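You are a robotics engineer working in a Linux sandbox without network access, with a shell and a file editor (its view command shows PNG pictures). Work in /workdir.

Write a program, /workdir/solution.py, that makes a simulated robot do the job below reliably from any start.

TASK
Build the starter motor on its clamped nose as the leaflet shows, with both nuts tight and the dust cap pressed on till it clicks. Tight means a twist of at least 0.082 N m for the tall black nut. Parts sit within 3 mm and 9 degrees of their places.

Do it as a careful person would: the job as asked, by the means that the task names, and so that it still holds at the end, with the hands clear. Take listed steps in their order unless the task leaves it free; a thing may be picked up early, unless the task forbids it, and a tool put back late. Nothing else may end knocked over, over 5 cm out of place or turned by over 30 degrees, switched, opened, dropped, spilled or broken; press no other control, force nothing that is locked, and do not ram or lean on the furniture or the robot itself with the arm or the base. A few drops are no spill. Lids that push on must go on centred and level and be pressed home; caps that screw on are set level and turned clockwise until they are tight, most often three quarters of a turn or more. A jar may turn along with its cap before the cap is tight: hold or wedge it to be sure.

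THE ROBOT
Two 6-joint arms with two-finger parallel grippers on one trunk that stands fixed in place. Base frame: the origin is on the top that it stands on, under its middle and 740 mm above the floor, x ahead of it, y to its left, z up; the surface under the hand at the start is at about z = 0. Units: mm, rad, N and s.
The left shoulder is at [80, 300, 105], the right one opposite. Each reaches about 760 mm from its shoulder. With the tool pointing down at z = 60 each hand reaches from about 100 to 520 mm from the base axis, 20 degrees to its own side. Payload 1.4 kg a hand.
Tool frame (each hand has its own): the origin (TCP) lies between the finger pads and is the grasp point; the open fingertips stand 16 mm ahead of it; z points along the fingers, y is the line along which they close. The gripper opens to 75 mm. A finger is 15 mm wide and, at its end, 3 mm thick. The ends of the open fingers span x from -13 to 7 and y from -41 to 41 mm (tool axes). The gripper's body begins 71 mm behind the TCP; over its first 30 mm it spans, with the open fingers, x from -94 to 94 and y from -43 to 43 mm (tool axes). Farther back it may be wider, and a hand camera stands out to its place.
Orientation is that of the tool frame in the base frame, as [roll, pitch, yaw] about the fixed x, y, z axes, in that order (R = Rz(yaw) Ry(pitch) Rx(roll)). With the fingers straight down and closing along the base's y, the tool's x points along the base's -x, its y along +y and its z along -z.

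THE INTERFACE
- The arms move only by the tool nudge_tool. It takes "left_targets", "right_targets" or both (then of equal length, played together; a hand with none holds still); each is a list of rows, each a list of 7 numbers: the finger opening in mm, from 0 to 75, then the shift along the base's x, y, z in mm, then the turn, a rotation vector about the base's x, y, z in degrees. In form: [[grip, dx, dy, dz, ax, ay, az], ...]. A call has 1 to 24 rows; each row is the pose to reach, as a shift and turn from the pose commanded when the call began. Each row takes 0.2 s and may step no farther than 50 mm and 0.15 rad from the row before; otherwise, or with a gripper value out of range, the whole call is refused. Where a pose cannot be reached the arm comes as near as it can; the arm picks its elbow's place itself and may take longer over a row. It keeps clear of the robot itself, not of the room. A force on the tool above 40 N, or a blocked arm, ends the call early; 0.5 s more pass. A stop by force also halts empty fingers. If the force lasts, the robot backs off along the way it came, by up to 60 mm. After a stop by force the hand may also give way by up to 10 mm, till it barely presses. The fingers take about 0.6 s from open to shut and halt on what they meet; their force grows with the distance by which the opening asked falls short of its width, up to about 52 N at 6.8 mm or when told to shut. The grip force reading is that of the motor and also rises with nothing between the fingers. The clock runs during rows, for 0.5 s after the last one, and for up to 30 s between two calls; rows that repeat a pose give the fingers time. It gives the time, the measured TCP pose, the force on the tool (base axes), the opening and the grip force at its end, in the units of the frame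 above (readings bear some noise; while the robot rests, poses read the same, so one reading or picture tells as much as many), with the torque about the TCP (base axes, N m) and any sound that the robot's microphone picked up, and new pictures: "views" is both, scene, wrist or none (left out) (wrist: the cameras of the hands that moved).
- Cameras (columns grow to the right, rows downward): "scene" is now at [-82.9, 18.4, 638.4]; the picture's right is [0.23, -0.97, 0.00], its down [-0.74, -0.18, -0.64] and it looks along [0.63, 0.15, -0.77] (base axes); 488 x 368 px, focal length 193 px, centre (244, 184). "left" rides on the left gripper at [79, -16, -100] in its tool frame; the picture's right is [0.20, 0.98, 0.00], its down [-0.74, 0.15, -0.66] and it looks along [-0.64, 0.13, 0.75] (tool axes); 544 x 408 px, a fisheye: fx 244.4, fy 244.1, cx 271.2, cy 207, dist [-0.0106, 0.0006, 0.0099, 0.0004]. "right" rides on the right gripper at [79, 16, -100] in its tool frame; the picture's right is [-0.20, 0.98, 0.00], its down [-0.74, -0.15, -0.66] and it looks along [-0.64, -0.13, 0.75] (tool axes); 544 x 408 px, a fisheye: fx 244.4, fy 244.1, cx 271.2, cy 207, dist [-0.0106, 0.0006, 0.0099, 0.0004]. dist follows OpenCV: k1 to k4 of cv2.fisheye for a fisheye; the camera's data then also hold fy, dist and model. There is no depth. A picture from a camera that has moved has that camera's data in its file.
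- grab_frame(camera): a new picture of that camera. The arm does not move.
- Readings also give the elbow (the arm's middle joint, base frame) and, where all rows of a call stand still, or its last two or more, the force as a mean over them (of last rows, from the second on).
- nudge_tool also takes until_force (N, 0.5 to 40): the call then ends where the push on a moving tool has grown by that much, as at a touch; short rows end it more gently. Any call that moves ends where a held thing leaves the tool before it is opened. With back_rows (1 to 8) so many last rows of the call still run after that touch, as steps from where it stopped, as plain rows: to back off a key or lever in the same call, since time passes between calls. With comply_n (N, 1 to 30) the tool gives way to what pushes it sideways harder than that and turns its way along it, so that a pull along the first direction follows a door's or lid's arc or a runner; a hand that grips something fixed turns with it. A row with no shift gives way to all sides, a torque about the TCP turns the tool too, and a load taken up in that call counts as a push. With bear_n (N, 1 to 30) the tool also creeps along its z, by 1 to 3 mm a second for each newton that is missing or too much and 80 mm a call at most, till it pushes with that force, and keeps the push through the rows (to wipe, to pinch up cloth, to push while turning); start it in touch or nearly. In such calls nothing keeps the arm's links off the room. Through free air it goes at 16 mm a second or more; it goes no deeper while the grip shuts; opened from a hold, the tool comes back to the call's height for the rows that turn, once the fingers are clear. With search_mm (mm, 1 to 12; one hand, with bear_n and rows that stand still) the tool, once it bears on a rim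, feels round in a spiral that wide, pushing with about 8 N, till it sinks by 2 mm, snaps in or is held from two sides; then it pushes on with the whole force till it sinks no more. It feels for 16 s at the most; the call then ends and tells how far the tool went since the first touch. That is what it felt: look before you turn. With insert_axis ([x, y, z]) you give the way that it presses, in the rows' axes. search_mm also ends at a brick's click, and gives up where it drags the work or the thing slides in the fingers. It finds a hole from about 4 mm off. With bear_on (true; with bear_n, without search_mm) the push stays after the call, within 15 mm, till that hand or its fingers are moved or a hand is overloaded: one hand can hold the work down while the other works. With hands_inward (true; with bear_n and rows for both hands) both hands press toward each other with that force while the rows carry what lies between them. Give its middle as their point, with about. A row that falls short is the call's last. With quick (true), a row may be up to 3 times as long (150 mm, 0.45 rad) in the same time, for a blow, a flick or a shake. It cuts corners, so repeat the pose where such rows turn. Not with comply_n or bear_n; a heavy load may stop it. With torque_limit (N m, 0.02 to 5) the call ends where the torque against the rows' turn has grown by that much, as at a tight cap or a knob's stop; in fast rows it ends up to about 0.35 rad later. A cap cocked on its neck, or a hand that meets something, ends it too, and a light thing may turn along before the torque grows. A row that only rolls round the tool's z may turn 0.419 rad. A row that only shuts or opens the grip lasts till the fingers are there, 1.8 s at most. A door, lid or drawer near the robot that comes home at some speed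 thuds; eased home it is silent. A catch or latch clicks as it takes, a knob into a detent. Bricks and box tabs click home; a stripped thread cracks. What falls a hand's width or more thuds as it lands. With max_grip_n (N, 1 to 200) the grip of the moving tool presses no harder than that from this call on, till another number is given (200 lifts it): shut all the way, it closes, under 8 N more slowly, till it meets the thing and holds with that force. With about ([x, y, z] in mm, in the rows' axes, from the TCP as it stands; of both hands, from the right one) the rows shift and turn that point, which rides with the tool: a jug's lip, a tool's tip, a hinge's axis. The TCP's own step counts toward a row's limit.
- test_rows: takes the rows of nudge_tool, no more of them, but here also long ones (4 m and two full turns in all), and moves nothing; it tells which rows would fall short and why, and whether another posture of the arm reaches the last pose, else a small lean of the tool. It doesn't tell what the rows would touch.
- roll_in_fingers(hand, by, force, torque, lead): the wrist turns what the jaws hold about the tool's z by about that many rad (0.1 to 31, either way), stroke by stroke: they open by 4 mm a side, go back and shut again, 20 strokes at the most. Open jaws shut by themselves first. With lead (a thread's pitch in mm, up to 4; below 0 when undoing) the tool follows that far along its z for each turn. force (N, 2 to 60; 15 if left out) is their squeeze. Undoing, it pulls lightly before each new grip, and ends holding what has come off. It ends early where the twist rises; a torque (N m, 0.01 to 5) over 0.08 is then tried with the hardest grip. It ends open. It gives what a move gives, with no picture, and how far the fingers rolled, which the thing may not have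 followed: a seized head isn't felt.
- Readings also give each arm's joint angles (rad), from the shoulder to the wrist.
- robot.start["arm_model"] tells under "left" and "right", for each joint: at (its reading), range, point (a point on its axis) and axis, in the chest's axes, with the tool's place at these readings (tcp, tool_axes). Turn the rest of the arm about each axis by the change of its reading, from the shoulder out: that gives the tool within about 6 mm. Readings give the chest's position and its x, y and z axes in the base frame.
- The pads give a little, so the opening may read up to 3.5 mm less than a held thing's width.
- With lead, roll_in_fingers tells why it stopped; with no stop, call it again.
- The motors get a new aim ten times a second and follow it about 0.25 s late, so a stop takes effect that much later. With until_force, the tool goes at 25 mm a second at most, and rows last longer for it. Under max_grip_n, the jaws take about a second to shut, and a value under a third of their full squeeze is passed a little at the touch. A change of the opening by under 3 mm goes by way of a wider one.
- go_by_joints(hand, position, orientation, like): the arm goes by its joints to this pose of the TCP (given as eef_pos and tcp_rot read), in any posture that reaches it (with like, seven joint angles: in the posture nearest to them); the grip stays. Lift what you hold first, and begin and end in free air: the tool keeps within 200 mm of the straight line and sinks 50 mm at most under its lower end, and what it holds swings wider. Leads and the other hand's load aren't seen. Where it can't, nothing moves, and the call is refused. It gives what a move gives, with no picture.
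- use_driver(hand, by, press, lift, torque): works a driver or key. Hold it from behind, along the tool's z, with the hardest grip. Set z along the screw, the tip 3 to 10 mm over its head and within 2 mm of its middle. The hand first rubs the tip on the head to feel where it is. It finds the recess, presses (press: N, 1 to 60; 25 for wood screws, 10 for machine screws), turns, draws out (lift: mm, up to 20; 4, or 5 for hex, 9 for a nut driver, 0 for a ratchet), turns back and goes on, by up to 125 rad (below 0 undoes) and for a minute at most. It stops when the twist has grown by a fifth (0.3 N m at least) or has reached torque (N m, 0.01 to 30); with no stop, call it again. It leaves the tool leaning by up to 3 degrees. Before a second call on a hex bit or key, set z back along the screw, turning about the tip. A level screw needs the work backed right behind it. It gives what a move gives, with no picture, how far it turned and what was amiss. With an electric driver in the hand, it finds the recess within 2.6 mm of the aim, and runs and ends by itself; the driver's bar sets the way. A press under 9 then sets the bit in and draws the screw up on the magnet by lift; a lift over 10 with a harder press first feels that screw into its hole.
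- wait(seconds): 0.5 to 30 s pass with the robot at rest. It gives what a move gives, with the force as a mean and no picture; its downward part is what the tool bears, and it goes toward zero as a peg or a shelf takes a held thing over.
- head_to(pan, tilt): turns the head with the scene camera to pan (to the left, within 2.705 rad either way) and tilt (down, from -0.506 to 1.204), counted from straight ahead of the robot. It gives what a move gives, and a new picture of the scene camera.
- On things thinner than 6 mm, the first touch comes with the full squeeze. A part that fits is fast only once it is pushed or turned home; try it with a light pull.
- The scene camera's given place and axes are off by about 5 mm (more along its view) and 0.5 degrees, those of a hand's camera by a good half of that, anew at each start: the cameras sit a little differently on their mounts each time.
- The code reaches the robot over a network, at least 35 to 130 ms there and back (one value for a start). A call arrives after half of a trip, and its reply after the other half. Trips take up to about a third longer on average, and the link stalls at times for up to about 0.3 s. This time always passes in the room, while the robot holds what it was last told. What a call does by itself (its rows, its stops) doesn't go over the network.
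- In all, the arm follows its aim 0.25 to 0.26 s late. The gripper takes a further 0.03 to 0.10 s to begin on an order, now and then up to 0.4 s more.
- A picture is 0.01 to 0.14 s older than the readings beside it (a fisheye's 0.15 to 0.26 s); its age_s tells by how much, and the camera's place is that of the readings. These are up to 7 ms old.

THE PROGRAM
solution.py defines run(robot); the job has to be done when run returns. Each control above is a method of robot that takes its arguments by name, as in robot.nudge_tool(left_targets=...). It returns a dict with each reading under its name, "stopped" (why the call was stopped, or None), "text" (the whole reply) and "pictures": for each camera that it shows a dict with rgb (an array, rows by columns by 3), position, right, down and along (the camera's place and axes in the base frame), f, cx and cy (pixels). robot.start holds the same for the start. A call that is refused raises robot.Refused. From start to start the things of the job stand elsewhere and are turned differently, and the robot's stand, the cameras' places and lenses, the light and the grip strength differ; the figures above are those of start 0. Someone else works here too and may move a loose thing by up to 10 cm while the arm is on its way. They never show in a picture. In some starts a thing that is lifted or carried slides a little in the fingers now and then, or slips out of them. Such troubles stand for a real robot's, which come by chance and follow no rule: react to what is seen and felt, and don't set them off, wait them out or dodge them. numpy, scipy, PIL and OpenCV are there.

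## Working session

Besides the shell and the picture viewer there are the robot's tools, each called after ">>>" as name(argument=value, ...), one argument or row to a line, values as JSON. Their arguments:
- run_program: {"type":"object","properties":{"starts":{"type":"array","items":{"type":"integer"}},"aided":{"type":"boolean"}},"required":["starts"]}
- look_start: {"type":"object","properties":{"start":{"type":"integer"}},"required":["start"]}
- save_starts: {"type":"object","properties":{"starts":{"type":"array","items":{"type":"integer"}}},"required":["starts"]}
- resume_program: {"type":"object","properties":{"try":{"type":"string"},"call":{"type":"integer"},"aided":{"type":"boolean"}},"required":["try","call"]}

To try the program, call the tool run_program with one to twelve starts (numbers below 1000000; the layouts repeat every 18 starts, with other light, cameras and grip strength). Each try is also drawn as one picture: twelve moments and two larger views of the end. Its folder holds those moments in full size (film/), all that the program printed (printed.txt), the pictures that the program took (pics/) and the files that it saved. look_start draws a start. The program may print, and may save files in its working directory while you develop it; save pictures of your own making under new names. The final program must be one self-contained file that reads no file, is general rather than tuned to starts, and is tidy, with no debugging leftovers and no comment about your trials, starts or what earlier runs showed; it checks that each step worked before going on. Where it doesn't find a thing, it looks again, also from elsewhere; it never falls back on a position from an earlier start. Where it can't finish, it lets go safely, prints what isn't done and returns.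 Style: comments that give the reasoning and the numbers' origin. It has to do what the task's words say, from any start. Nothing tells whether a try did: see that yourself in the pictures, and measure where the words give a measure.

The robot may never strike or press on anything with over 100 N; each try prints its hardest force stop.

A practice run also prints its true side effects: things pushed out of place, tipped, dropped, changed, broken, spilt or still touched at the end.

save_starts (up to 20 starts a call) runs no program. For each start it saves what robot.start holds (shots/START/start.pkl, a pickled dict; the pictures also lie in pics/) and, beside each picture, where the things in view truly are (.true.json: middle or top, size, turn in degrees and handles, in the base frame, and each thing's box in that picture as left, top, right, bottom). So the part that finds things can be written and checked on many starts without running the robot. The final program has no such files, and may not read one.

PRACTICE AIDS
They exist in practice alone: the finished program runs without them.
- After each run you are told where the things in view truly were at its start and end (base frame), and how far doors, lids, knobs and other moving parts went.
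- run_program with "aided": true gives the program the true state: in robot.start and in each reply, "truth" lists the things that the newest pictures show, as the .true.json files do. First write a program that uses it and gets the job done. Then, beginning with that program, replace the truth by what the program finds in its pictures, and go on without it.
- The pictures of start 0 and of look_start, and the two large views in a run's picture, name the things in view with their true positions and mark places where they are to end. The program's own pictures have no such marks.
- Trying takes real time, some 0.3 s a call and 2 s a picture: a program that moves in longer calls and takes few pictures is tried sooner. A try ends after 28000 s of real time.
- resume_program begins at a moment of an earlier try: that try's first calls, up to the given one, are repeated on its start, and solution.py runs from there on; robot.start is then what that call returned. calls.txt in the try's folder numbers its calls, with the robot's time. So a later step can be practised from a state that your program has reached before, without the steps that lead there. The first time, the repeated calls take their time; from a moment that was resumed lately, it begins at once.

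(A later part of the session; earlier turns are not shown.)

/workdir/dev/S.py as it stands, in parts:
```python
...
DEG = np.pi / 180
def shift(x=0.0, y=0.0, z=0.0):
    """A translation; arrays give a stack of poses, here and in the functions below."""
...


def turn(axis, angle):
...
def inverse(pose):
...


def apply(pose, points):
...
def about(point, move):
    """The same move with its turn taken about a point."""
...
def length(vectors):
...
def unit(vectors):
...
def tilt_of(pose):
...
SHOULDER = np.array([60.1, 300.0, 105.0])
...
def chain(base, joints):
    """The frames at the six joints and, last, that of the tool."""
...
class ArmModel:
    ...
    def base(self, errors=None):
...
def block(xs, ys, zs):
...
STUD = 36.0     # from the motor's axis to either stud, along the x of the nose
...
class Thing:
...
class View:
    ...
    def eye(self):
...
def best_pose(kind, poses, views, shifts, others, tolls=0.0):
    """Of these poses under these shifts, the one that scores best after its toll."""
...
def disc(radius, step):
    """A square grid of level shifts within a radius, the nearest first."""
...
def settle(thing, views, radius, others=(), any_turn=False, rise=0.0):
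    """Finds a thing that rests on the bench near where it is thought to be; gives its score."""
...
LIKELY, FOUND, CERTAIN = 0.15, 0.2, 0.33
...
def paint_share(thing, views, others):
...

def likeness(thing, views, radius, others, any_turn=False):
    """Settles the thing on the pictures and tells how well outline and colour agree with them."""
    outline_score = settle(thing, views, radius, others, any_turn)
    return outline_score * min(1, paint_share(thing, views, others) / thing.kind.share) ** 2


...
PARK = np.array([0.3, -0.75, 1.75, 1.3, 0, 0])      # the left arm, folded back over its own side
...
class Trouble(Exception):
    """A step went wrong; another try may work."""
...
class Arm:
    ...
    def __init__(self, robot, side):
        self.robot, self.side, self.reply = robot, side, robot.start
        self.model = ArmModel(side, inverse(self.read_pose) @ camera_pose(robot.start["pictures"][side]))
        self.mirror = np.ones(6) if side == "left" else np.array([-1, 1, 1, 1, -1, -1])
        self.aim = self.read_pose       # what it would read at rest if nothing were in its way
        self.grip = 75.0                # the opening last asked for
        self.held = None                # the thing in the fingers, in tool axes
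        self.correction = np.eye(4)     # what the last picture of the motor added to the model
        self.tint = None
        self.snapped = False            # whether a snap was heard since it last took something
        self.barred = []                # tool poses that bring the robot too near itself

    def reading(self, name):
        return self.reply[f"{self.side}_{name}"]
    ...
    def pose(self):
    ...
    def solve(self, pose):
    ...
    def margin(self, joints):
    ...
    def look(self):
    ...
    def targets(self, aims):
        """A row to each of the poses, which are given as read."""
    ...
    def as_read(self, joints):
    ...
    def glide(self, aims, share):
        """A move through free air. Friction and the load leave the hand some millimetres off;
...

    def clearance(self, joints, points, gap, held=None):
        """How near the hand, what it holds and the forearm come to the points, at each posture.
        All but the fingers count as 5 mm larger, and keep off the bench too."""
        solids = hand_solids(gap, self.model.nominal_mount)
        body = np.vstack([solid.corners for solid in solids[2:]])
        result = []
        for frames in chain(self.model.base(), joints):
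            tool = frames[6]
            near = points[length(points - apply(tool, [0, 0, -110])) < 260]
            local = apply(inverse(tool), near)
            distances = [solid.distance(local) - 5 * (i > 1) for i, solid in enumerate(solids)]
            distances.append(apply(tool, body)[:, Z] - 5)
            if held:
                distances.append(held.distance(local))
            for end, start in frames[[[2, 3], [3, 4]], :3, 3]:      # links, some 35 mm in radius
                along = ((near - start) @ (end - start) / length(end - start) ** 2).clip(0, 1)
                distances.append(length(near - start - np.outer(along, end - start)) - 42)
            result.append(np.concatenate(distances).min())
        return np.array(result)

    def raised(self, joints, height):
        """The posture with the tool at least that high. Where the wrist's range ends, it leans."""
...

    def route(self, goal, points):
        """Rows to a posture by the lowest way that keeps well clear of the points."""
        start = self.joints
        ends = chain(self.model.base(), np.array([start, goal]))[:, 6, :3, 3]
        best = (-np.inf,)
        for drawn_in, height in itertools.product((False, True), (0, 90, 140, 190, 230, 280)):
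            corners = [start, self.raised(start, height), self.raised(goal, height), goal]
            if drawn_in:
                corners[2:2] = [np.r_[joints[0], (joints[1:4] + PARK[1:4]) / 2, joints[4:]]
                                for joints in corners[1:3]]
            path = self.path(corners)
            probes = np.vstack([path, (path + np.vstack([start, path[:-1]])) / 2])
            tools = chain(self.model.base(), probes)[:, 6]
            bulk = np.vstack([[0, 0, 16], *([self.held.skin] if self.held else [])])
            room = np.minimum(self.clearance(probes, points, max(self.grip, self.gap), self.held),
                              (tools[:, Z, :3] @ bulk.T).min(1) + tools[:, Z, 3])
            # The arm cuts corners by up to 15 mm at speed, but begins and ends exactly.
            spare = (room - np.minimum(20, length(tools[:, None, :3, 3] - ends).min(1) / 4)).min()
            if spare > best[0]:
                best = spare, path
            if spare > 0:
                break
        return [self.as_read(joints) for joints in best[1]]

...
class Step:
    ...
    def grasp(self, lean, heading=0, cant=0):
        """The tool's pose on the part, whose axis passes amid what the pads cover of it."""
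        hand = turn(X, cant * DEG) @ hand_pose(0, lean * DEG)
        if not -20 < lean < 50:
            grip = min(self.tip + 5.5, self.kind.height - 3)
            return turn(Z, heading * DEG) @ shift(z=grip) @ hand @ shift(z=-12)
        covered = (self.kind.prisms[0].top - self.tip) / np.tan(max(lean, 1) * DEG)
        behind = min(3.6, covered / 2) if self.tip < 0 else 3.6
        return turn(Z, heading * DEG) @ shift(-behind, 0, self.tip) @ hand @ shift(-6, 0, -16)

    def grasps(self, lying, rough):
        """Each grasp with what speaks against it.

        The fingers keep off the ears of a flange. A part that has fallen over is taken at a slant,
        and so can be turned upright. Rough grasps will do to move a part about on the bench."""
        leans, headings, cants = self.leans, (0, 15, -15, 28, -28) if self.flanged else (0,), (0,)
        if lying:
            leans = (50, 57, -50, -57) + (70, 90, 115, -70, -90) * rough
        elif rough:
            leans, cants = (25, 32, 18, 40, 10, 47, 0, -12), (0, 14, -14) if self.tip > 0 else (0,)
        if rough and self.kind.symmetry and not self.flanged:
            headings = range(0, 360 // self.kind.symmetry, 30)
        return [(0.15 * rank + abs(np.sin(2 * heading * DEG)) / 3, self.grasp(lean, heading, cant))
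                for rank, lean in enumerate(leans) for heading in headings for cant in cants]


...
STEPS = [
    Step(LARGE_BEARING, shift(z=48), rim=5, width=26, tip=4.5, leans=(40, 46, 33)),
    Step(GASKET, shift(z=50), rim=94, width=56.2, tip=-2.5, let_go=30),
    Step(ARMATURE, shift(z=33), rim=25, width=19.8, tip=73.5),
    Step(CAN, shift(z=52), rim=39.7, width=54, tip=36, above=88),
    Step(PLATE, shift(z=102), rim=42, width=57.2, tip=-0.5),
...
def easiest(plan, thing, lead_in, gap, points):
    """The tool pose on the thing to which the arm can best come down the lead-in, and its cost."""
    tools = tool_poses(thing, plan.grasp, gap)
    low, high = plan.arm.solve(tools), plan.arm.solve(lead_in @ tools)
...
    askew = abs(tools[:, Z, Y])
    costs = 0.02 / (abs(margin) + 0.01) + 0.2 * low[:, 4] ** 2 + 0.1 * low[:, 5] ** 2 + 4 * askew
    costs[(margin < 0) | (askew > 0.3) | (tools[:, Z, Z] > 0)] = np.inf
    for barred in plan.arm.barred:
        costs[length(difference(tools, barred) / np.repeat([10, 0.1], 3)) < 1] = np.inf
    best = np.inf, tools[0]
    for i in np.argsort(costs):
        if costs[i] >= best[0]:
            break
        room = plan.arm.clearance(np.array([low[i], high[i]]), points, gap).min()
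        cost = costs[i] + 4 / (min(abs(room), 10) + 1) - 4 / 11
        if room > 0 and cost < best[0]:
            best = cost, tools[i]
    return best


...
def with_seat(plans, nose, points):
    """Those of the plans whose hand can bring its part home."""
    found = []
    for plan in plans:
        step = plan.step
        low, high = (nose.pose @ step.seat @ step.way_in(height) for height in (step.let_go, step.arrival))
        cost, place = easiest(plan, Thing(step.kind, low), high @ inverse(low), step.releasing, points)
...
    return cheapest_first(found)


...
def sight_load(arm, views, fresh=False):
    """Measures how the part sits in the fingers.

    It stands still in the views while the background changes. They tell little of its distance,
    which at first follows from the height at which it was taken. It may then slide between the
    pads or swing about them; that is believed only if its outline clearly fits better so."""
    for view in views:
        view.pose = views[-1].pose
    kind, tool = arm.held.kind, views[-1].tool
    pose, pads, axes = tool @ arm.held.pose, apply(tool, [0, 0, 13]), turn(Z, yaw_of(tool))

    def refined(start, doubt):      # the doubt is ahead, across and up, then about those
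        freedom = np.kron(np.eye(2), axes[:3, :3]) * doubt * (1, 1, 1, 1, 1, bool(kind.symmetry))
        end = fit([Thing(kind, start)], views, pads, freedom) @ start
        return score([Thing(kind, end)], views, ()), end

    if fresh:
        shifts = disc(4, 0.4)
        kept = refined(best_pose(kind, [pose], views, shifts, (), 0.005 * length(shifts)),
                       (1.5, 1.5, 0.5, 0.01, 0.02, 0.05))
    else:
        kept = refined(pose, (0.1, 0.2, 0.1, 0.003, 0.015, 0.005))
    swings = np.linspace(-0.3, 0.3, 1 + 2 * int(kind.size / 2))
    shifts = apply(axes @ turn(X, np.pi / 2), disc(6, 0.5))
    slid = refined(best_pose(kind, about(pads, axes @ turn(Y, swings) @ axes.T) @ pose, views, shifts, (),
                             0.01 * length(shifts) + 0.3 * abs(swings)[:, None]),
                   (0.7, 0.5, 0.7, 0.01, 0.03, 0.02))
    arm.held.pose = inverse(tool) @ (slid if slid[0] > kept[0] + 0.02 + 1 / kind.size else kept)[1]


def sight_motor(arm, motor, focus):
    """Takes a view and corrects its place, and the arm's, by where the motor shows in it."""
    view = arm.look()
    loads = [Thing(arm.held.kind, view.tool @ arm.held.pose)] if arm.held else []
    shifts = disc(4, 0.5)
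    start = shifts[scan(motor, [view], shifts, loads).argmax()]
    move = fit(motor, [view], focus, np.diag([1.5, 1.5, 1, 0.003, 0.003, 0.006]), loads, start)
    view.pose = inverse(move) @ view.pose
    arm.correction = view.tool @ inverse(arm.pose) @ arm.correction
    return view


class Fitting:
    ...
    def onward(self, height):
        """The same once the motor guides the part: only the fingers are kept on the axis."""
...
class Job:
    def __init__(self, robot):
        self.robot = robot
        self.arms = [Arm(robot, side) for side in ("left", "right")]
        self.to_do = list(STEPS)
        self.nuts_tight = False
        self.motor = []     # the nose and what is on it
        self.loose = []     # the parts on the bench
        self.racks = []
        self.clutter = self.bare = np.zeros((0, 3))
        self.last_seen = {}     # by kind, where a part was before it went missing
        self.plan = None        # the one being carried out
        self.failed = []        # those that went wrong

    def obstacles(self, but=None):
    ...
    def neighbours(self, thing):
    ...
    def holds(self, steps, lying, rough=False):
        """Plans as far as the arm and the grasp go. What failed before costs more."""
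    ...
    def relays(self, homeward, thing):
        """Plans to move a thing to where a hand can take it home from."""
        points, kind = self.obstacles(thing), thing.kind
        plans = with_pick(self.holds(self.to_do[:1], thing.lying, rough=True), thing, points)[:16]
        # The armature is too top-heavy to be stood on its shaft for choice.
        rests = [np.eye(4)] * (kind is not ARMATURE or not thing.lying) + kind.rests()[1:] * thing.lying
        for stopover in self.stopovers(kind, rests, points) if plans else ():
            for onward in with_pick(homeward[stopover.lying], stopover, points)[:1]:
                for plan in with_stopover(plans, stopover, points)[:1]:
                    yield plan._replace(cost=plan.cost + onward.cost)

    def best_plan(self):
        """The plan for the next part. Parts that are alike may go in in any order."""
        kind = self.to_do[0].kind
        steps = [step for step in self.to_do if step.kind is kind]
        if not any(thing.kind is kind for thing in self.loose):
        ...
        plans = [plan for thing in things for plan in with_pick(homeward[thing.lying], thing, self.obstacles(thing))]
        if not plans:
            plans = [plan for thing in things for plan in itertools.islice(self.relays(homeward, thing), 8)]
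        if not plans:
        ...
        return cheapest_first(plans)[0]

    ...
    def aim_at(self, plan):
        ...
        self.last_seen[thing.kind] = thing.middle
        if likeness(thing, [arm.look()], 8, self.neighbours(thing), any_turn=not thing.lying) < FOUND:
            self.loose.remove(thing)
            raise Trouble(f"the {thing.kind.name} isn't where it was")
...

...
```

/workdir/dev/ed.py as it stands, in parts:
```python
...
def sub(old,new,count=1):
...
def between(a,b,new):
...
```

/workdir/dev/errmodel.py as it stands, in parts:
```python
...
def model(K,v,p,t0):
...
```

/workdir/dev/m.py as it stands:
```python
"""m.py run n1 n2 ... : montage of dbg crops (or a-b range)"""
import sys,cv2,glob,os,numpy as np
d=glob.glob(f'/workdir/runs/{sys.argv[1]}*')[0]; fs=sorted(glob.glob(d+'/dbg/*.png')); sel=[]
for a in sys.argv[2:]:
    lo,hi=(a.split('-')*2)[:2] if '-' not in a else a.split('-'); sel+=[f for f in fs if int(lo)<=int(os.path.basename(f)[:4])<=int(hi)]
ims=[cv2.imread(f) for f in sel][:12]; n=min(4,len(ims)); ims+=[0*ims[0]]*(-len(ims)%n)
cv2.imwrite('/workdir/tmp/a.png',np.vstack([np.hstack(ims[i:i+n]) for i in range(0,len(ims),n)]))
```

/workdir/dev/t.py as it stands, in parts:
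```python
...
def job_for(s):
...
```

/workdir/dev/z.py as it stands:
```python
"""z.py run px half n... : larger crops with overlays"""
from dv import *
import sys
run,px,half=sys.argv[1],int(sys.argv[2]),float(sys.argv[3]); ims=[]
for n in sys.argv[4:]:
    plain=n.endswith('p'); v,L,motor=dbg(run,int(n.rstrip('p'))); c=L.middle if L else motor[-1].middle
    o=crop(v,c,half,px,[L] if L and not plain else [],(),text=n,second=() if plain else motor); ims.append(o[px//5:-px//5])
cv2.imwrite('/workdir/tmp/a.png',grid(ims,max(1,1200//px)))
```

View /workdir/tmp/a.png

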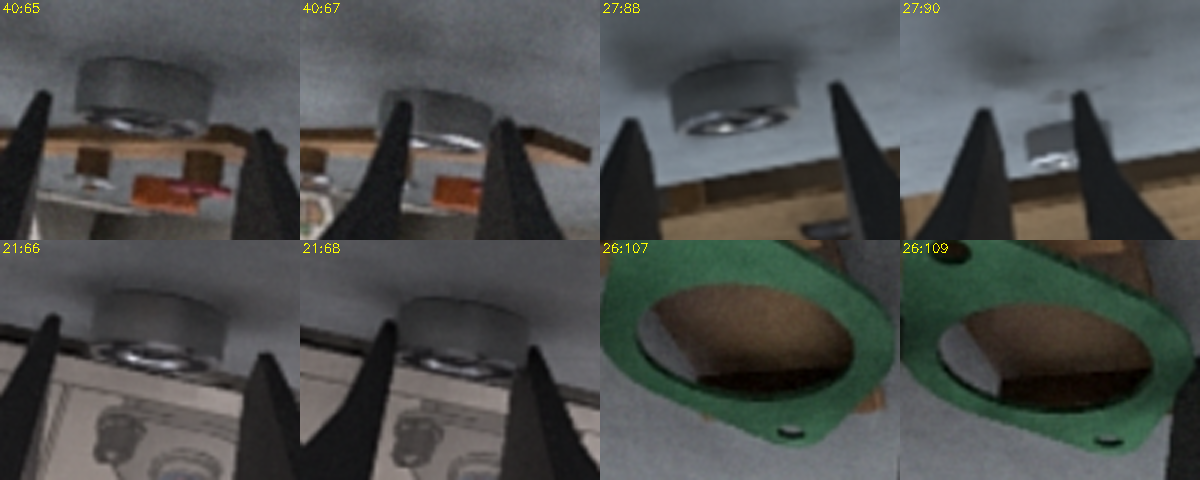

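```bash
cd /workdir/dev; export OMP_NUM_THREADS=1; cat > e1.py <<'E'
from ed import *
between('''        covered = (self.kind.prisms[0].top''','    def grasps','''        # The finger's lowest corner dips so far into the part's outline; its end is 12 mm wide.
        dip, slope = min(6, self.kind.prisms[0].top - self.tip) if self.tip < 10 else 6, np.tan(abs(lean) * DEG)
        behind = (min(12 * np.cos(lean * DEG), dip / (slope + 1e-9)) - dip * slope) / 2 - 0.7
        side = 1 if lean >= 0 else -1
        return turn(Z, heading * DEG) @ shift(-side * behind, 0, self.tip) @ hand @ shift(-6 * side, 0, -16)

''')
sub("if not -20 < lean < 50:","if not -30 < lean < 50:")
sub("tip=4.5, leans=(40, 46, 33))","tip=4.5, leans=(-16, -21, -12, 40, 46))")
E
python e1.py; cat > t6.py <<'E'
from t import *
for s in (0,1,2,3,7,8,9):
    J=job_for(s); st=STEPS[0]; pts=J.obstacles()
    o=['%s%.0f:%.1f/%.1f'%(p.arm.side[0],np.arctan2(p.grasp[0,2],-p.grasp[2,2])/DEG,p.cost,p.arm.clearance(p.arm.solve(p.place)[None],pts,30)[0]) for p in with_seat(J.holds([st],False),J.motor[0],pts)]
    p=J.best_plan(); print(s,*o,'->',p.arm.side,round(p.cost,1),round(180-tilt_of(p.arrival)/DEG),p.arm.solve(p.arrival),bool(p.stopover))
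E
python t6.py;  python l.py 031_start26 110 197 | grep 'peck\|load\|sink\| d ' | cut -c1-100 | head -24; rm -f ../tmp/a.png; python z.py 031_start26 600 50 111 $(python l.py 031_start26 110 197 | grep peck | head -3 | cut -d' ' -f1)
```

```text
0 l46:2.4/0.9 r46:2.6/0.9 l40:4.2/0.0 r40:4.2/0.0 -> left 2.5 46 [-0.86  0.06  2.08  0.3  -0.42 -0.45] False
1 l46:2.4/0.9 r46:2.7/0.9 r-16:3.4/0.2 l-16:3.4/0.2 l-12:3.5/0.2 r-21:3.5/0.2 r-12:3.5/0.2 l-21:3.7/0.2 l40:4.3/0.0 r40:4.3/0.0 -> left 2.5 46 [-1.21 -0.13  2.24  0.48 -0.6  -0.75] False
2 l46:2.3/0.9 r46:3.1/0.9 l-12:3.5/0.2 l-16:4.1/0.2 l40:4.2/0.0 r40:4.3/0.0 -> left 3.0 46 [-0.61 -0.3   2.4   0.3  -0.27 -0.29] False
3 l46:2.4/0.9 r46:2.6/0.9 l40:4.2/0.0 r40:4.3/0.0 -> left 2.6 46 [-0.89  0.04  2.1   0.32 -0.42 -0.47] False
7 l46:2.4/0.9 r46:2.6/0.9 l40:4.2/0.0 r40:4.2/0.0 -> left 2.5 46 [-0.89  0.01  2.12  0.34 -0.45 -0.5 ] False
8 l46:2.4/0.9 l-12:3.6/0.2 l40:4.1/0.0 -> left 2.5 46 [ 0.24 -0.39  2.46  0.36  0.37  0.39] False
9 l46:2.4/0.9 r46:2.6/0.9 l40:4.2/0.0 r40:4.3/0.0 -> left 2.5 46 [-0.9   0.03  2.12  0.32 -0.43 -0.49] False
111 load [4 1.2 .2] [-.1 .1 -.0] s44
118 l 4 d [.4 -.2 -8.6] 0 g53.8 Fz10
119 peck m.6/53 [.5 -.6 93.8]
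125 l 4 d [-.3 -.1 -8] 0 g53.8 Fz12
126 peck m1/50 [-.3 .0 93.8]
136 l 4 d [-.2 -.0 -7.5] 0 g53.8 Fz10
137 peck m1/51 [-.2 -.6 93.8]
143 l 4 d [.4 .2 -8.6] 0 g53.8 Fz13
144 peck m.4/51 [.7 1 93.9]
155 peck m.9/51 [-.2 -1.5 93.9]
161 l 4 d [.1 .0 -8.7] 0 g53.8 Fz12
162 peck m.5/50 [-2.2 1.2 93.8]
168 l 4 d [.3 .2 -8.4] 0 g53.8 Fz12
169 peck m.9/50 [2 .6 93.8]
179 l 4 d [.2 .0 -7.9] 0 g53.8 Fz11
180 peck m.7/52 [-.6 -.4 93.9]
186 l 4 d [-.2 .1 -8.3] 0 g53.8 Fz10
187 peck m.7/51 [1.1 -.4 94]
```

View /workdir/tmp/a.png

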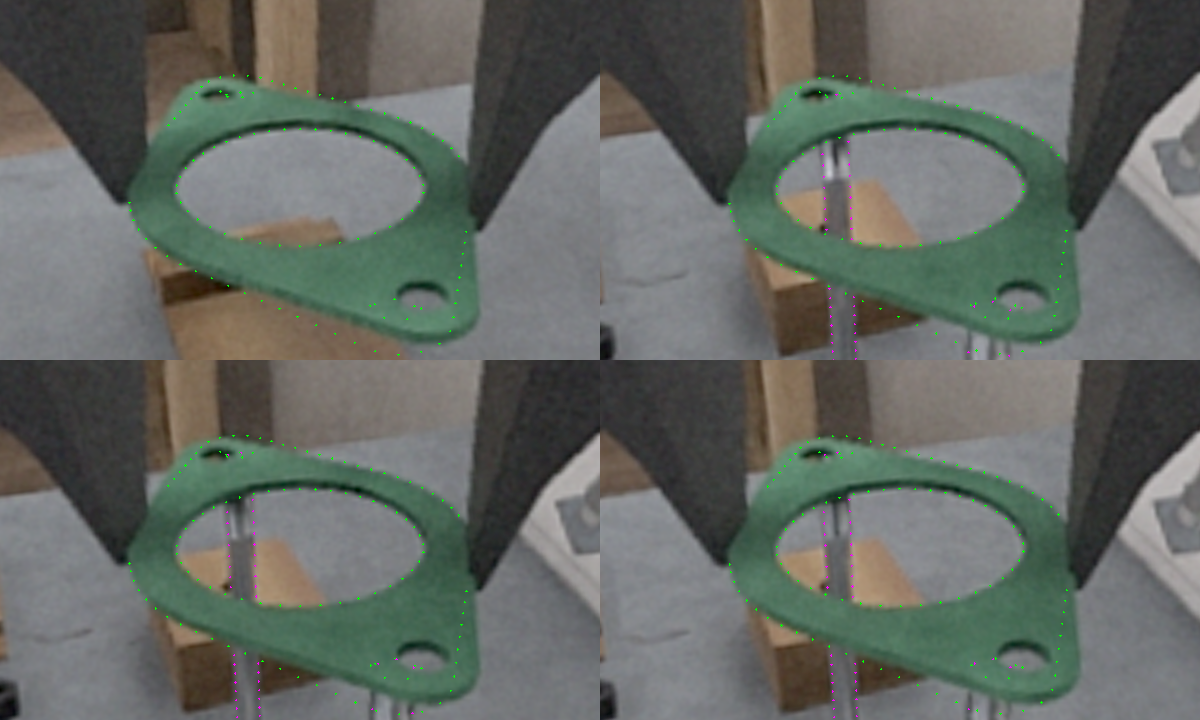

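```bash
cd /workdir/dev; export OMP_NUM_THREADS=1; cat > e1.py <<'E'
from ed import *
sub('''        cost, place = easiest(plan, Thing(step.kind, low), high @ inverse(low), step.releasing, points)
''','''        local = apply(inverse(low), points)
        landing = (length(local[:, :2]) < step.kind.radius + 18) & (local[:, Z] < step.tip + 1)
        cost, place = easiest(plan, Thing(step.kind, low), high @ inverse(low), step.releasing, points[~landing])
''')
sub('''    """Those of the plans whose hand can bring its part home."""''','''    """Those of the plans whose hand can bring its part home. The fingertips may land beside it."""''')
E
python e1.py; cat > t6.py <<'E'
from t import *
STEPS[0].leans=(-6,-9,-12,28,33,37,40,46)
for s in (0,1,2,3,7,8,9):
    J=job_for(s); st=STEPS[0]; pts=J.obstacles(); pts=pts[pts[:,2]>55]
    o=['%s%.0f:%.2f/%.1f'%(p.arm.side[0],np.arctan2(p.grasp[0,2],-p.grasp[2,2])/DEG,p.arm.margin(p.arm.solve(p.arrival)),p.arm.clearance(p.arm.solve(p.place)[None],pts,30)[0]) for p in with_seat(J.holds([st],False),J.motor[0],pts) if p.arm.side=='left']
    a=J.arms[0]; print(s,*o,[a.margin(a.solve(shift(*J.motor[0].pose[:2,3],62)@st.grasp(l))).round(2).item() for l in (0,-6,-12)])
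E
python t6.py
```

```text
0 l46:0.89/5.6 l40:0.83/3.1 l37:0.77/2.0 l33:0.70/0.7 [0.07, -0.07, -0.24]
1 l46:0.75/5.6 l40:0.69/3.1 l37:0.66/2.0 l33:0.62/0.7 l-12:0.10/0.4 [0.27, 0.2, 0.12]
2 l46:0.70/5.6 l40:0.80/3.1 l37:0.85/2.0 l33:0.88/0.7 l-12:0.08/0.4 [0.32, 0.2, 0.09]
3 l46:0.89/5.6 l40:0.86/3.1 l37:0.80/2.0 l33:0.72/0.7 [0.12, -0.01, -0.16]
7 l46:0.85/5.6 l40:0.90/3.1 l37:0.85/2.0 l33:0.78/0.7 [0.21, 0.09, -0.04]
8 l46:0.51/5.6 l40:0.62/3.1 l37:0.67/2.0 l33:0.74/0.7 l-12:0.05/0.4 [0.29, 0.17, 0.06]
9 l46:0.92/5.6 l40:0.88/3.1 l37:0.82/2.0 l33:0.75/0.7 [0.17, 0.05, -0.09]
```

```bash
cd /workdir/dev; export OMP_NUM_THREADS=1; cat > e1.py <<'E'
from ed import *
sub("leans=(-16, -21, -12, 40, 46))","leans=(36, 33))")
between('''    if fresh:
        shifts = disc(4, 0.4)''','def sight_motor','''    def searched(axis, most, slant, doubt):
        angles = np.linspace(-most, most, 1 + 2 * int(1.5 * most * kind.size))
        shifts = apply(axes @ turn(Y, slant) @ turn(X, (axis == Y) * np.pi / 2), disc(6, 0.5))
        return refined(best_pose(kind, about(pads, axes @ turn(axis, angles) @ axes.T) @ pose, views, shifts, (),
                                 0.01 * length(shifts) + 0.3 * abs(angles)[:, None]), doubt)

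    changed = [searched(Y, 0.3, 0, (0.7, 0.5, 0.7, 0.01, 0.03, 0.02))]
    if fresh or kind.radius > STUD:
        changed.append(searched(Z, 0.25 * (kind.radius > STUD), 0.25, (1.3, 1.3, 0.5, 0.01, 0.02, 0.05)))
    kept = changed.pop() if fresh else refined(pose, (0.1, 0.2, 0.1, 0.003, 0.015, 0.005))
    best = max(changed, key=lambda result: result[0])
    arm.held.pose = inverse(tool) @ (best if best[0] > kept[0] + 0.02 + 1 / kind.size else kept)[1]


''')
sub('''It may then slide between the
    pads or swing about them;''','''It may then slide or turn between
    the pads or swing about them;''')
# hover check
sub('''def likeness(thing, views, radius, others, any_turn=False):
    """Settles the thing on the pictures and tells how well outline and colour agree with them."""
    outline_score = settle(thing, views, radius, others, any_turn)
    return outline_score * min(1, paint_share(thing, views, others) / thing.kind.share) ** 2
''','''def likeness(thing, views, radius, others, any_turn, least_paint=0.0):
    """Settles the thing on the pictures and tells how well outline and colour agree with them."""
    outline_score = settle(thing, views, radius, others, any_turn)
    return outline_score * np.clip((paint_share(thing, views, others) / thing.kind.share) ** 2, least_paint, 1)
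''')
sub('''        if likeness(thing, [arm.look()], 8, self.neighbours(thing), any_turn=not thing.lying) < FOUND:
''','''        # From so low down, a shiny part mirrors the bench, so its colour counts for less.
        if likeness(thing, [arm.look()], 8, self.neighbours(thing), not thing.lying, least_paint=0.6) < FOUND:
''')
# other arm as obstacle, checked routes
sub('''        self.barred = []                # tool poses that bring the robot too near itself
''','''        self.barred = []                # tool poses that bring the robot too near itself
        self.neighbour = None           # points on the other arm, which is parked while this one works
''')
sub('''    def clearance(self, joints''','''    def parked_skin(self):
        """Points a good way round its links and its hand when it is parked."""
        frames = chain(self.model.base(), PARK * self.mirror)
        corners = np.vstack([frames[1:5, :3, 3], apply(frames[6], [[-60, 0, -100], [60, 0, -100], [0, 0, -20]])])
        spine = np.linspace(corners[:-1], corners[1:], 8).reshape(-1, 1, 3)
        return (spine + 60 * unit(np.array(block(*[(-1, 0, 1)] * 3)))).reshape(-1, 3)

    def clearance(self, joints''')
sub('''        result = []
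        for frames in chain''','''        points = np.vstack([points, self.neighbour])
        result = []
        for frames in chain''')
between('    def route(self, goal, points):',None,'''    def routes(self, goal, points):
        """Ways to a posture: first those that keep well clear of the points, from the lowest up."""
        start = self.joints
        ends = chain(self.model.base(), np.array([start, goal]))[:, 6, :3, 3]
        narrow = []
        for drawn_in, height in itertools.product((False, True), (0, 90, 140, 190, 230, 280)):
            corners = [start, self.raised(start, height), self.raised(goal, height), goal]
            if drawn_in:
                corners[2:2] = [np.r_[joints[0], (joints[1:4] + PARK[1:4]) / 2, joints[4:]]
                                for joints in corners[1:3]]
            path = self.path(corners)
            probes = np.vstack([path, (path + np.vstack([start, path[:-1]])) / 2])
            tools = chain(self.model.base(), probes)[:, 6]
            bulk = np.vstack([[0, 0, 16], *([self.held.skin] if self.held else [])])
            room = np.minimum(self.clearance(probes, points, max(self.grip, self.gap), self.held),
                              (tools[:, Z, :3] @ bulk.T).min(1) + tools[:, Z, 3])
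            # The arm cuts corners by up to 15 mm at speed, but begins and ends exactly.
            spare = (room - np.minimum(20, length(tools[:, None, :3, 3] - ends).min(1) / 4)).min()
            if spare > 0:
                yield path
            else:
                narrow.append((0.2 * len(narrow) - spare, path))
        yield from (path for _, path in sorted(narrow, key=lambda way: way[0]))

    def allows(self, postures):
        """Whether the robot, which keeps clear of itself, would go through these."""
        aims = [self.as_read(joints) for joints in postures[::-1 - len(postures) // 25][::-1]]
        return "fall short" not in self.robot.test_rows(**self.targets(aims))["text"]

    def travel(self, goal, points):
        self.correction = np.eye(4)
        path = next(filter(self.allows, self.routes(goal, points)), None)
        if path is None:
            raise Trouble(f"the {self.side} arm finds no way")
        self.glide([self.as_read(joints) for joints in path], 0.7)

    def may_go(self, high, low):
        """Whether the hand may come down from one pose to the other, with room to either side."""
        around = shift(*disc(6, 6).T)
        postures = [*np.linspace(self.joints, self.solve(high), 8)[1:-1],
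                    *self.solve(around @ high), *self.solve(around @ low)]
        return self.allows([joints for joints in postures if self.margin(joints) > -0.01])


''')
sub('''        self.to_do = list(STEPS)
''','''        for arm, other in zip(self.arms, self.arms[::-1]):
            arm.neighbour = other.parked_skin()
        self.to_do = list(STEPS)
''')
sub('''    costs[(margin < 0)''','''    body = tools[:, :2] @ np.array(block((-94, 60), (-44, 44), [-90], [1])).T
    costs += 0.02 * (110 - length(abs(body.swapaxes(1, 2)) - SHOULDER[:2]).min(1)).clip(0)      # near a post
    costs[(margin < 0)''')
sub('''        if not plans:
            plans = [plan for thing''','''        if all(plan.cost > 3 for plan in plans):
            plans += [plan for thing''')
sub("yield plan._replace(cost=plan.cost + onward.cost)","yield plan._replace(cost=plan.cost + onward.cost + 0.5)")
E
python e1.py; python t.py 1 8 9 3; python l.py 031_start19 360 412 | grep 'peck\|load\|sink' | cut -c1-100;  python l.py 031_start21 629 669 | grep 'peck\|load\|sink' | cut -c1-100; rm -f ../tmp/a.png; python m.py 031_start19 362-385
```

```text
362 load [2.3 -.6 -.0] [-.2 -.4 -.0] s43
366 load [-8.2 -.7 .9] [-.6 5.9 -.0] s37 [-10.2 -2.2 30] rot[6.3 .8 -.0]
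372 peck m1.2/47 [8 2 26.3] rot[-1.6 -.4 .0]
377 load [-1.1 -.1 -.1] [-.0 .8 .0] s31 [-4.3 -1.3 29.5]
383 peck m.8/43 [3.5 -.8 25.7]
388 load [-5 .3 -.9] [.1 4.1 .0] s32 [-8.4 -.7 29] rot[4.2 -.0 .0]
394 peck m1.4/42 [.5 -.3 24.7]
399 load [-2.1 .0 -.0] [.0 1.5 -.0] s33 [-5.2 -2.5 29.2] rot[1.8 .3 .0]
405 peck m.4/41 [3.5 -.4 23]
408 sink m.8/36 [2.7 .1 -.9] rot[-1.2 .1 .0]
631 load [1.3 -.2 .2] [-.0 -.7 -.0] s37
635 load [-3.3 .3 .1] [.2 1.8 .0] s37 [-4.1 .4 29.8] rot[1.8 -.4 .0]
641 peck m.9/51 [.8 -1.4 26]
652 peck m.7/53 [.6 .0 26.1]
663 peck m1.1/50 [-3.1 .8 19.6]
666 sink m.5/47 [-1.9 .3 -.2]Traceback (most recent call last):
  File "/workdir/dev/t.py", line 19, in <module>
    try: p=J.best_plan()
           ~~~~~~~~~~~^^
  File "/workdir/dev/S.py", line 1773, in best_plan
    homeward = [with_seat(self.holds(steps, lying), self.motor[0], points) for lying in (False, True)]
                ~~~~~~~~~^^^^^^^^^^^^^^^^^^^^^^^^^^^^^^^^^^^^^^^^^^^^^^^^^
  File "/workdir/dev/S.py", line 1293, in with_seat
    cost, place = easiest(plan, Thing(step.kind, low), high @ inverse(low), step.releasing, points[~landing])
                  ~~~~~~~^^^^^^^^^^^^^^^^^^^^^^^^^^^^^^^^^^^^^^^^^^^^^^^^^^^^^^^^^^^^^^^^^^^^^^^^^^^^^^^^^^^^
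  File "/workdir/dev/S.py", line 1257, in easiest
    body = tools[:, :2] @ np.array(block((-94, 60), (-44, 44), [-90], [1])).T
                                   ~~~~~^^^^^^^^^^^^^^^^^^^^^^^^^^^^^^^^^^
TypeError: block() takes 3 positional arguments but 4 were given
```

```bash
cd /workdir/dev && wc -l src/*.py && cat src/h_plan.py
```

```text
  215 src/a_geometry.py
  133 src/b_shapes.py
  103 src/c_parts.py
  218 src/d_views.py
  143 src/e_fit.py
  107 src/f_find.py
  227 src/g_arm.py
  161 src/h_plan.py
  202 src/i_fit.py
  129 src/j_nut.py
  298 src/k_job.py
 1936 total
# ---------------------------------------------------------------------------------------------
# The leaflet's steps, and how to hold each part
# ---------------------------------------------------------------------------------------------
HOVER = 30      # from this high over its grasp the hand looks at a part
APPROACH = 12   # from this high over the first thing that a part can meet it looks at the motor
PECK = 4        # a try goes from so far over a rim to so far under it; a miss presses with 9 N
THREAD = 6.0    # a nut slides down its stud till it is this high over its washer


class Step:
    """One part and its place.

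    seat:   its pose on the nose
    rim:    how high over the seat it is when it has to slip onto or into something
    width:  its width between the fingers, and tip: how high up it their ends come
    leans:  the hand's leans that suit it, in degrees, the best first
    let_go: how high over the seat it is let go, where the hand can't follow it down
    above:  how high over the seat it has to pass something else on its way to the rim
    slant:  how far outward it keeps for each millimetre that it has yet to sink to the rim"""

    def __init__(self, kind, seat, rim, width, tip, leans=(25, 32, 18, 40, 10), let_go=0.0, above=0, slant=0.0):
        self.kind, self.seat, self.rim, self.width, self.tip = kind, seat, rim, width, tip
        self.leans, self.let_go, self.slant = leans, let_go, slant
        self.arrival = max(rim, above) + APPROACH
        self.flanged = kind.radius > STUD
        self.opening = min(75, max(width, 12) + 12)
        self.releasing = width + 4

    def fits(self, gap):
        """Whether fingers that are open so far hold the part; their pads give by up to 3.5 mm."""
        return -4.5 < gap - self.width < 2

    def way_in(self, height):
        """The part's pose, from its seat, while it is still so high."""
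        return shift(self.slant * max(0, height - self.rim - PECK), 0, height)

    def grasp(self, lean, heading=0, cant=0):
        """The tool's pose on the part, whose axis passes amid what the pads cover of it."""
        hand = turn(X, cant * DEG) @ hand_pose(0, lean * DEG)
        if not -30 < lean < 50:
            grip = min(self.tip + 5.5, self.kind.height - 3)
            return turn(Z, heading * DEG) @ shift(z=grip) @ hand @ shift(z=-12)
        # The finger's lowest corner dips so far into the part's outline; its end is 12 mm wide.
        dip, slope = min(6, self.kind.prisms[0].top - self.tip) if self.tip < 10 else 6, np.tan(abs(lean) * DEG)
        behind = (min(12 * np.cos(lean * DEG), dip / (slope + 1e-9)) - dip * slope) / 2 - 0.7
        side = 1 if lean >= 0 else -1
        return turn(Z, heading * DEG) @ shift(-side * behind, 0, self.tip) @ hand @ shift(-6 * side, 0, -16)

    def grasps(self, lying, rough):
        """Each grasp with what speaks against it.

        The fingers keep off the ears of a flange. A part that has fallen over is taken at a slant,
        and so can be turned upright. Rough grasps will do to move a part about on the bench."""
        leans, headings, cants = self.leans, (0, 15, -15, 28, -28) if self.flanged else (0,), (0,)
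        if lying:
            leans = (50, 57, -50, -57) + (70, 90, 115, -70, -90) * rough
        elif rough:
            leans, cants = (25, 32, 18, 40, 10, 47, 0, -12), (0, 14, -14) if self.tip > 0 else (0,)
        if rough and self.kind.symmetry and not self.flanged:
            headings = range(0, 360 // self.kind.symmetry, 30)
        return [(0.15 * rank + abs(np.sin(2 * heading * DEG)) / 3, self.grasp(lean, heading, cant))
                for rank, lean in enumerate(leans) for heading in headings for cant in cants]


# The heights follow from the parts' sizes: the studs end at 144, the armature's shaft at 140,
# its commutator at 119 and its core at 92. A brush slides down the commutator into its holder.
STEPS = [
    Step(LARGE_BEARING, shift(z=48), rim=5, width=26, tip=4.5, leans=(36, 33)),
    Step(GASKET, shift(z=50), rim=94, width=56.2, tip=-2.5, let_go=30),
    Step(ARMATURE, shift(z=33), rim=25, width=19.8, tip=73.5),
    Step(CAN, shift(z=52), rim=39.7, width=54, tip=36, above=88),
    Step(PLATE, shift(z=102), rim=42, width=57.2, tip=-0.5),
    *(Step(BRUSH, turn(Z, angle) @ shift(15.9, 0, 105), rim=6, width=7.8, tip=9,
           leans=(18, 25, 10, 32, 3), slant=0.8) for angle in BRUSH_ANGLES),
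    Step(RED_WASHER, shift(z=120), rim=20, width=17.8, tip=-2.5, let_go=7),
    Step(COVER, shift(z=105), rim=20, width=57, tip=7, above=35),
    Step(SMALL_BEARING, shift(z=128), rim=12, width=22, tip=3.5),
    *(Step(WASHER, shift(x, 0, 128), rim=16, width=16.7, tip=-2.5, let_go=7) for x in (STUD, -STUD)),
    *(Step(NUT, shift(x, 0, 130 + THREAD), rim=14 - THREAD, width=12, tip=3) for x in (STUD, -STUD)),
    Step(CAP, shift(z=128), rim=9, width=32.8, tip=4),
]

# A way to carry a thing. The hand, open by gap, takes it at the pose pick, and later comes down
# from the pose arrival to the pose place. That is at its seat, unless a stopover is given.
Plan = namedtuple("Plan", "cost step arm grasp thing gap pick arrival place stopover", defaults=[None] * 6)


def cheapest_first(plans):
    return sorted((plan for plan in plans if plan.cost < np.inf), key=lambda plan: plan.cost)


def finger_height(tools, gap):
    """The height of the fingers' lowest corner."""
    return tools[..., Z, 3] + 16 * tools[..., Z, Z] - abs(tools[..., Z, :2]) @ (6, gap / 2)


def tool_poses(thing, grasp, gap):
    """The tool's pose for each turn in which the thing looks the same, kept out of the bench."""
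    count = thing.kind.symmetry or 24
    tools = thing.pose @ turn(Z, np.arange(count) * 2 * np.pi / count) @ grasp
    return shift(z=np.maximum(0, -finger_height(tools, gap))) @ tools


def easiest(plan, thing, lead_in, gap, points):
    """The tool pose on the thing to which the arm can best come down the lead-in, and its cost."""
    tools = tool_poses(thing, plan.grasp, gap)
    low, high = plan.arm.solve(tools), plan.arm.solve(lead_in @ tools)
    margin = np.minimum(plan.arm.margin(low), plan.arm.margin(high))
    askew = abs(tools[:, Z, Y])
    costs = 0.02 / (abs(margin) + 0.01) + 0.2 * low[:, 4] ** 2 + 0.1 * low[:, 5] ** 2 + 4 * askew
    body = tools[:, :2] @ np.array(block((-94, 60), (-44, 44), [-90], [1])).T
    costs += 0.02 * (110 - length(abs(body.swapaxes(1, 2)) - SHOULDER[:2]).min(1)).clip(0)      # near a post
    costs[(margin < 0) | (askew > 0.3) | (tools[:, Z, Z] > 0)] = np.inf
    for barred in plan.arm.barred:
        costs[length(difference(tools, barred) / np.repeat([10, 0.1], 3)) < 1] = np.inf
    best = np.inf, tools[0]
    for i in np.argsort(costs):
        if costs[i] >= best[0]:
            break
        room = plan.arm.clearance(np.array([low[i], high[i]]), points, gap).min()
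        cost = costs[i] + 4 / (min(abs(room), 10) + 1) - 4 / 11
        if room > 0 and cost < best[0]:
            best = cost, tools[i]
    return best


def with_pick(plans, thing, points):
    """Those of the plans whose hand can get at the thing."""
    found = []
    for plan in plans:
        for toll, gap in ((0, plan.step.opening), (2, plan.step.releasing + 1)):
            cost, pick = easiest(plan, thing, shift(z=HOVER), gap, points)
            if cost < np.inf:
                found.append(plan._replace(cost=plan.cost + cost + toll, thing=thing, gap=gap, pick=pick))
                break
    return cheapest_first(found)


def with_seat(plans, nose, points):
    """Those of the plans whose hand can bring its part home. The fingertips may land beside it."""
    found = []
    for plan in plans:
        step = plan.step
        low, high = (nose.pose @ step.seat @ step.way_in(height) for height in (step.let_go, step.arrival))
        local = apply(inverse(low), points)
        landing = (length(local[:, :2]) < step.kind.radius + 18) & (local[:, Z] < step.tip + 1)
        cost, place = easiest(plan, Thing(step.kind, low), high @ inverse(low), step.releasing, points[~landing])
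        found.append(plan._replace(cost=plan.cost + cost, arrival=high @ inverse(low) @ place, place=place))
    return cheapest_first(found)


def with_stopover(plans, stopover, points):
    """Those of the plans whose hand can put its part down like this."""
    found = []
    for plan in plans:
        cost, place = easiest(plan, stopover, shift(z=HOVER), plan.step.opening, points)
        found.append(plan._replace(cost=plan.cost + cost, arrival=shift(z=HOVER) @ place, place=place,
                                   stopover=stopover))
    return cheapest_first(found)
```

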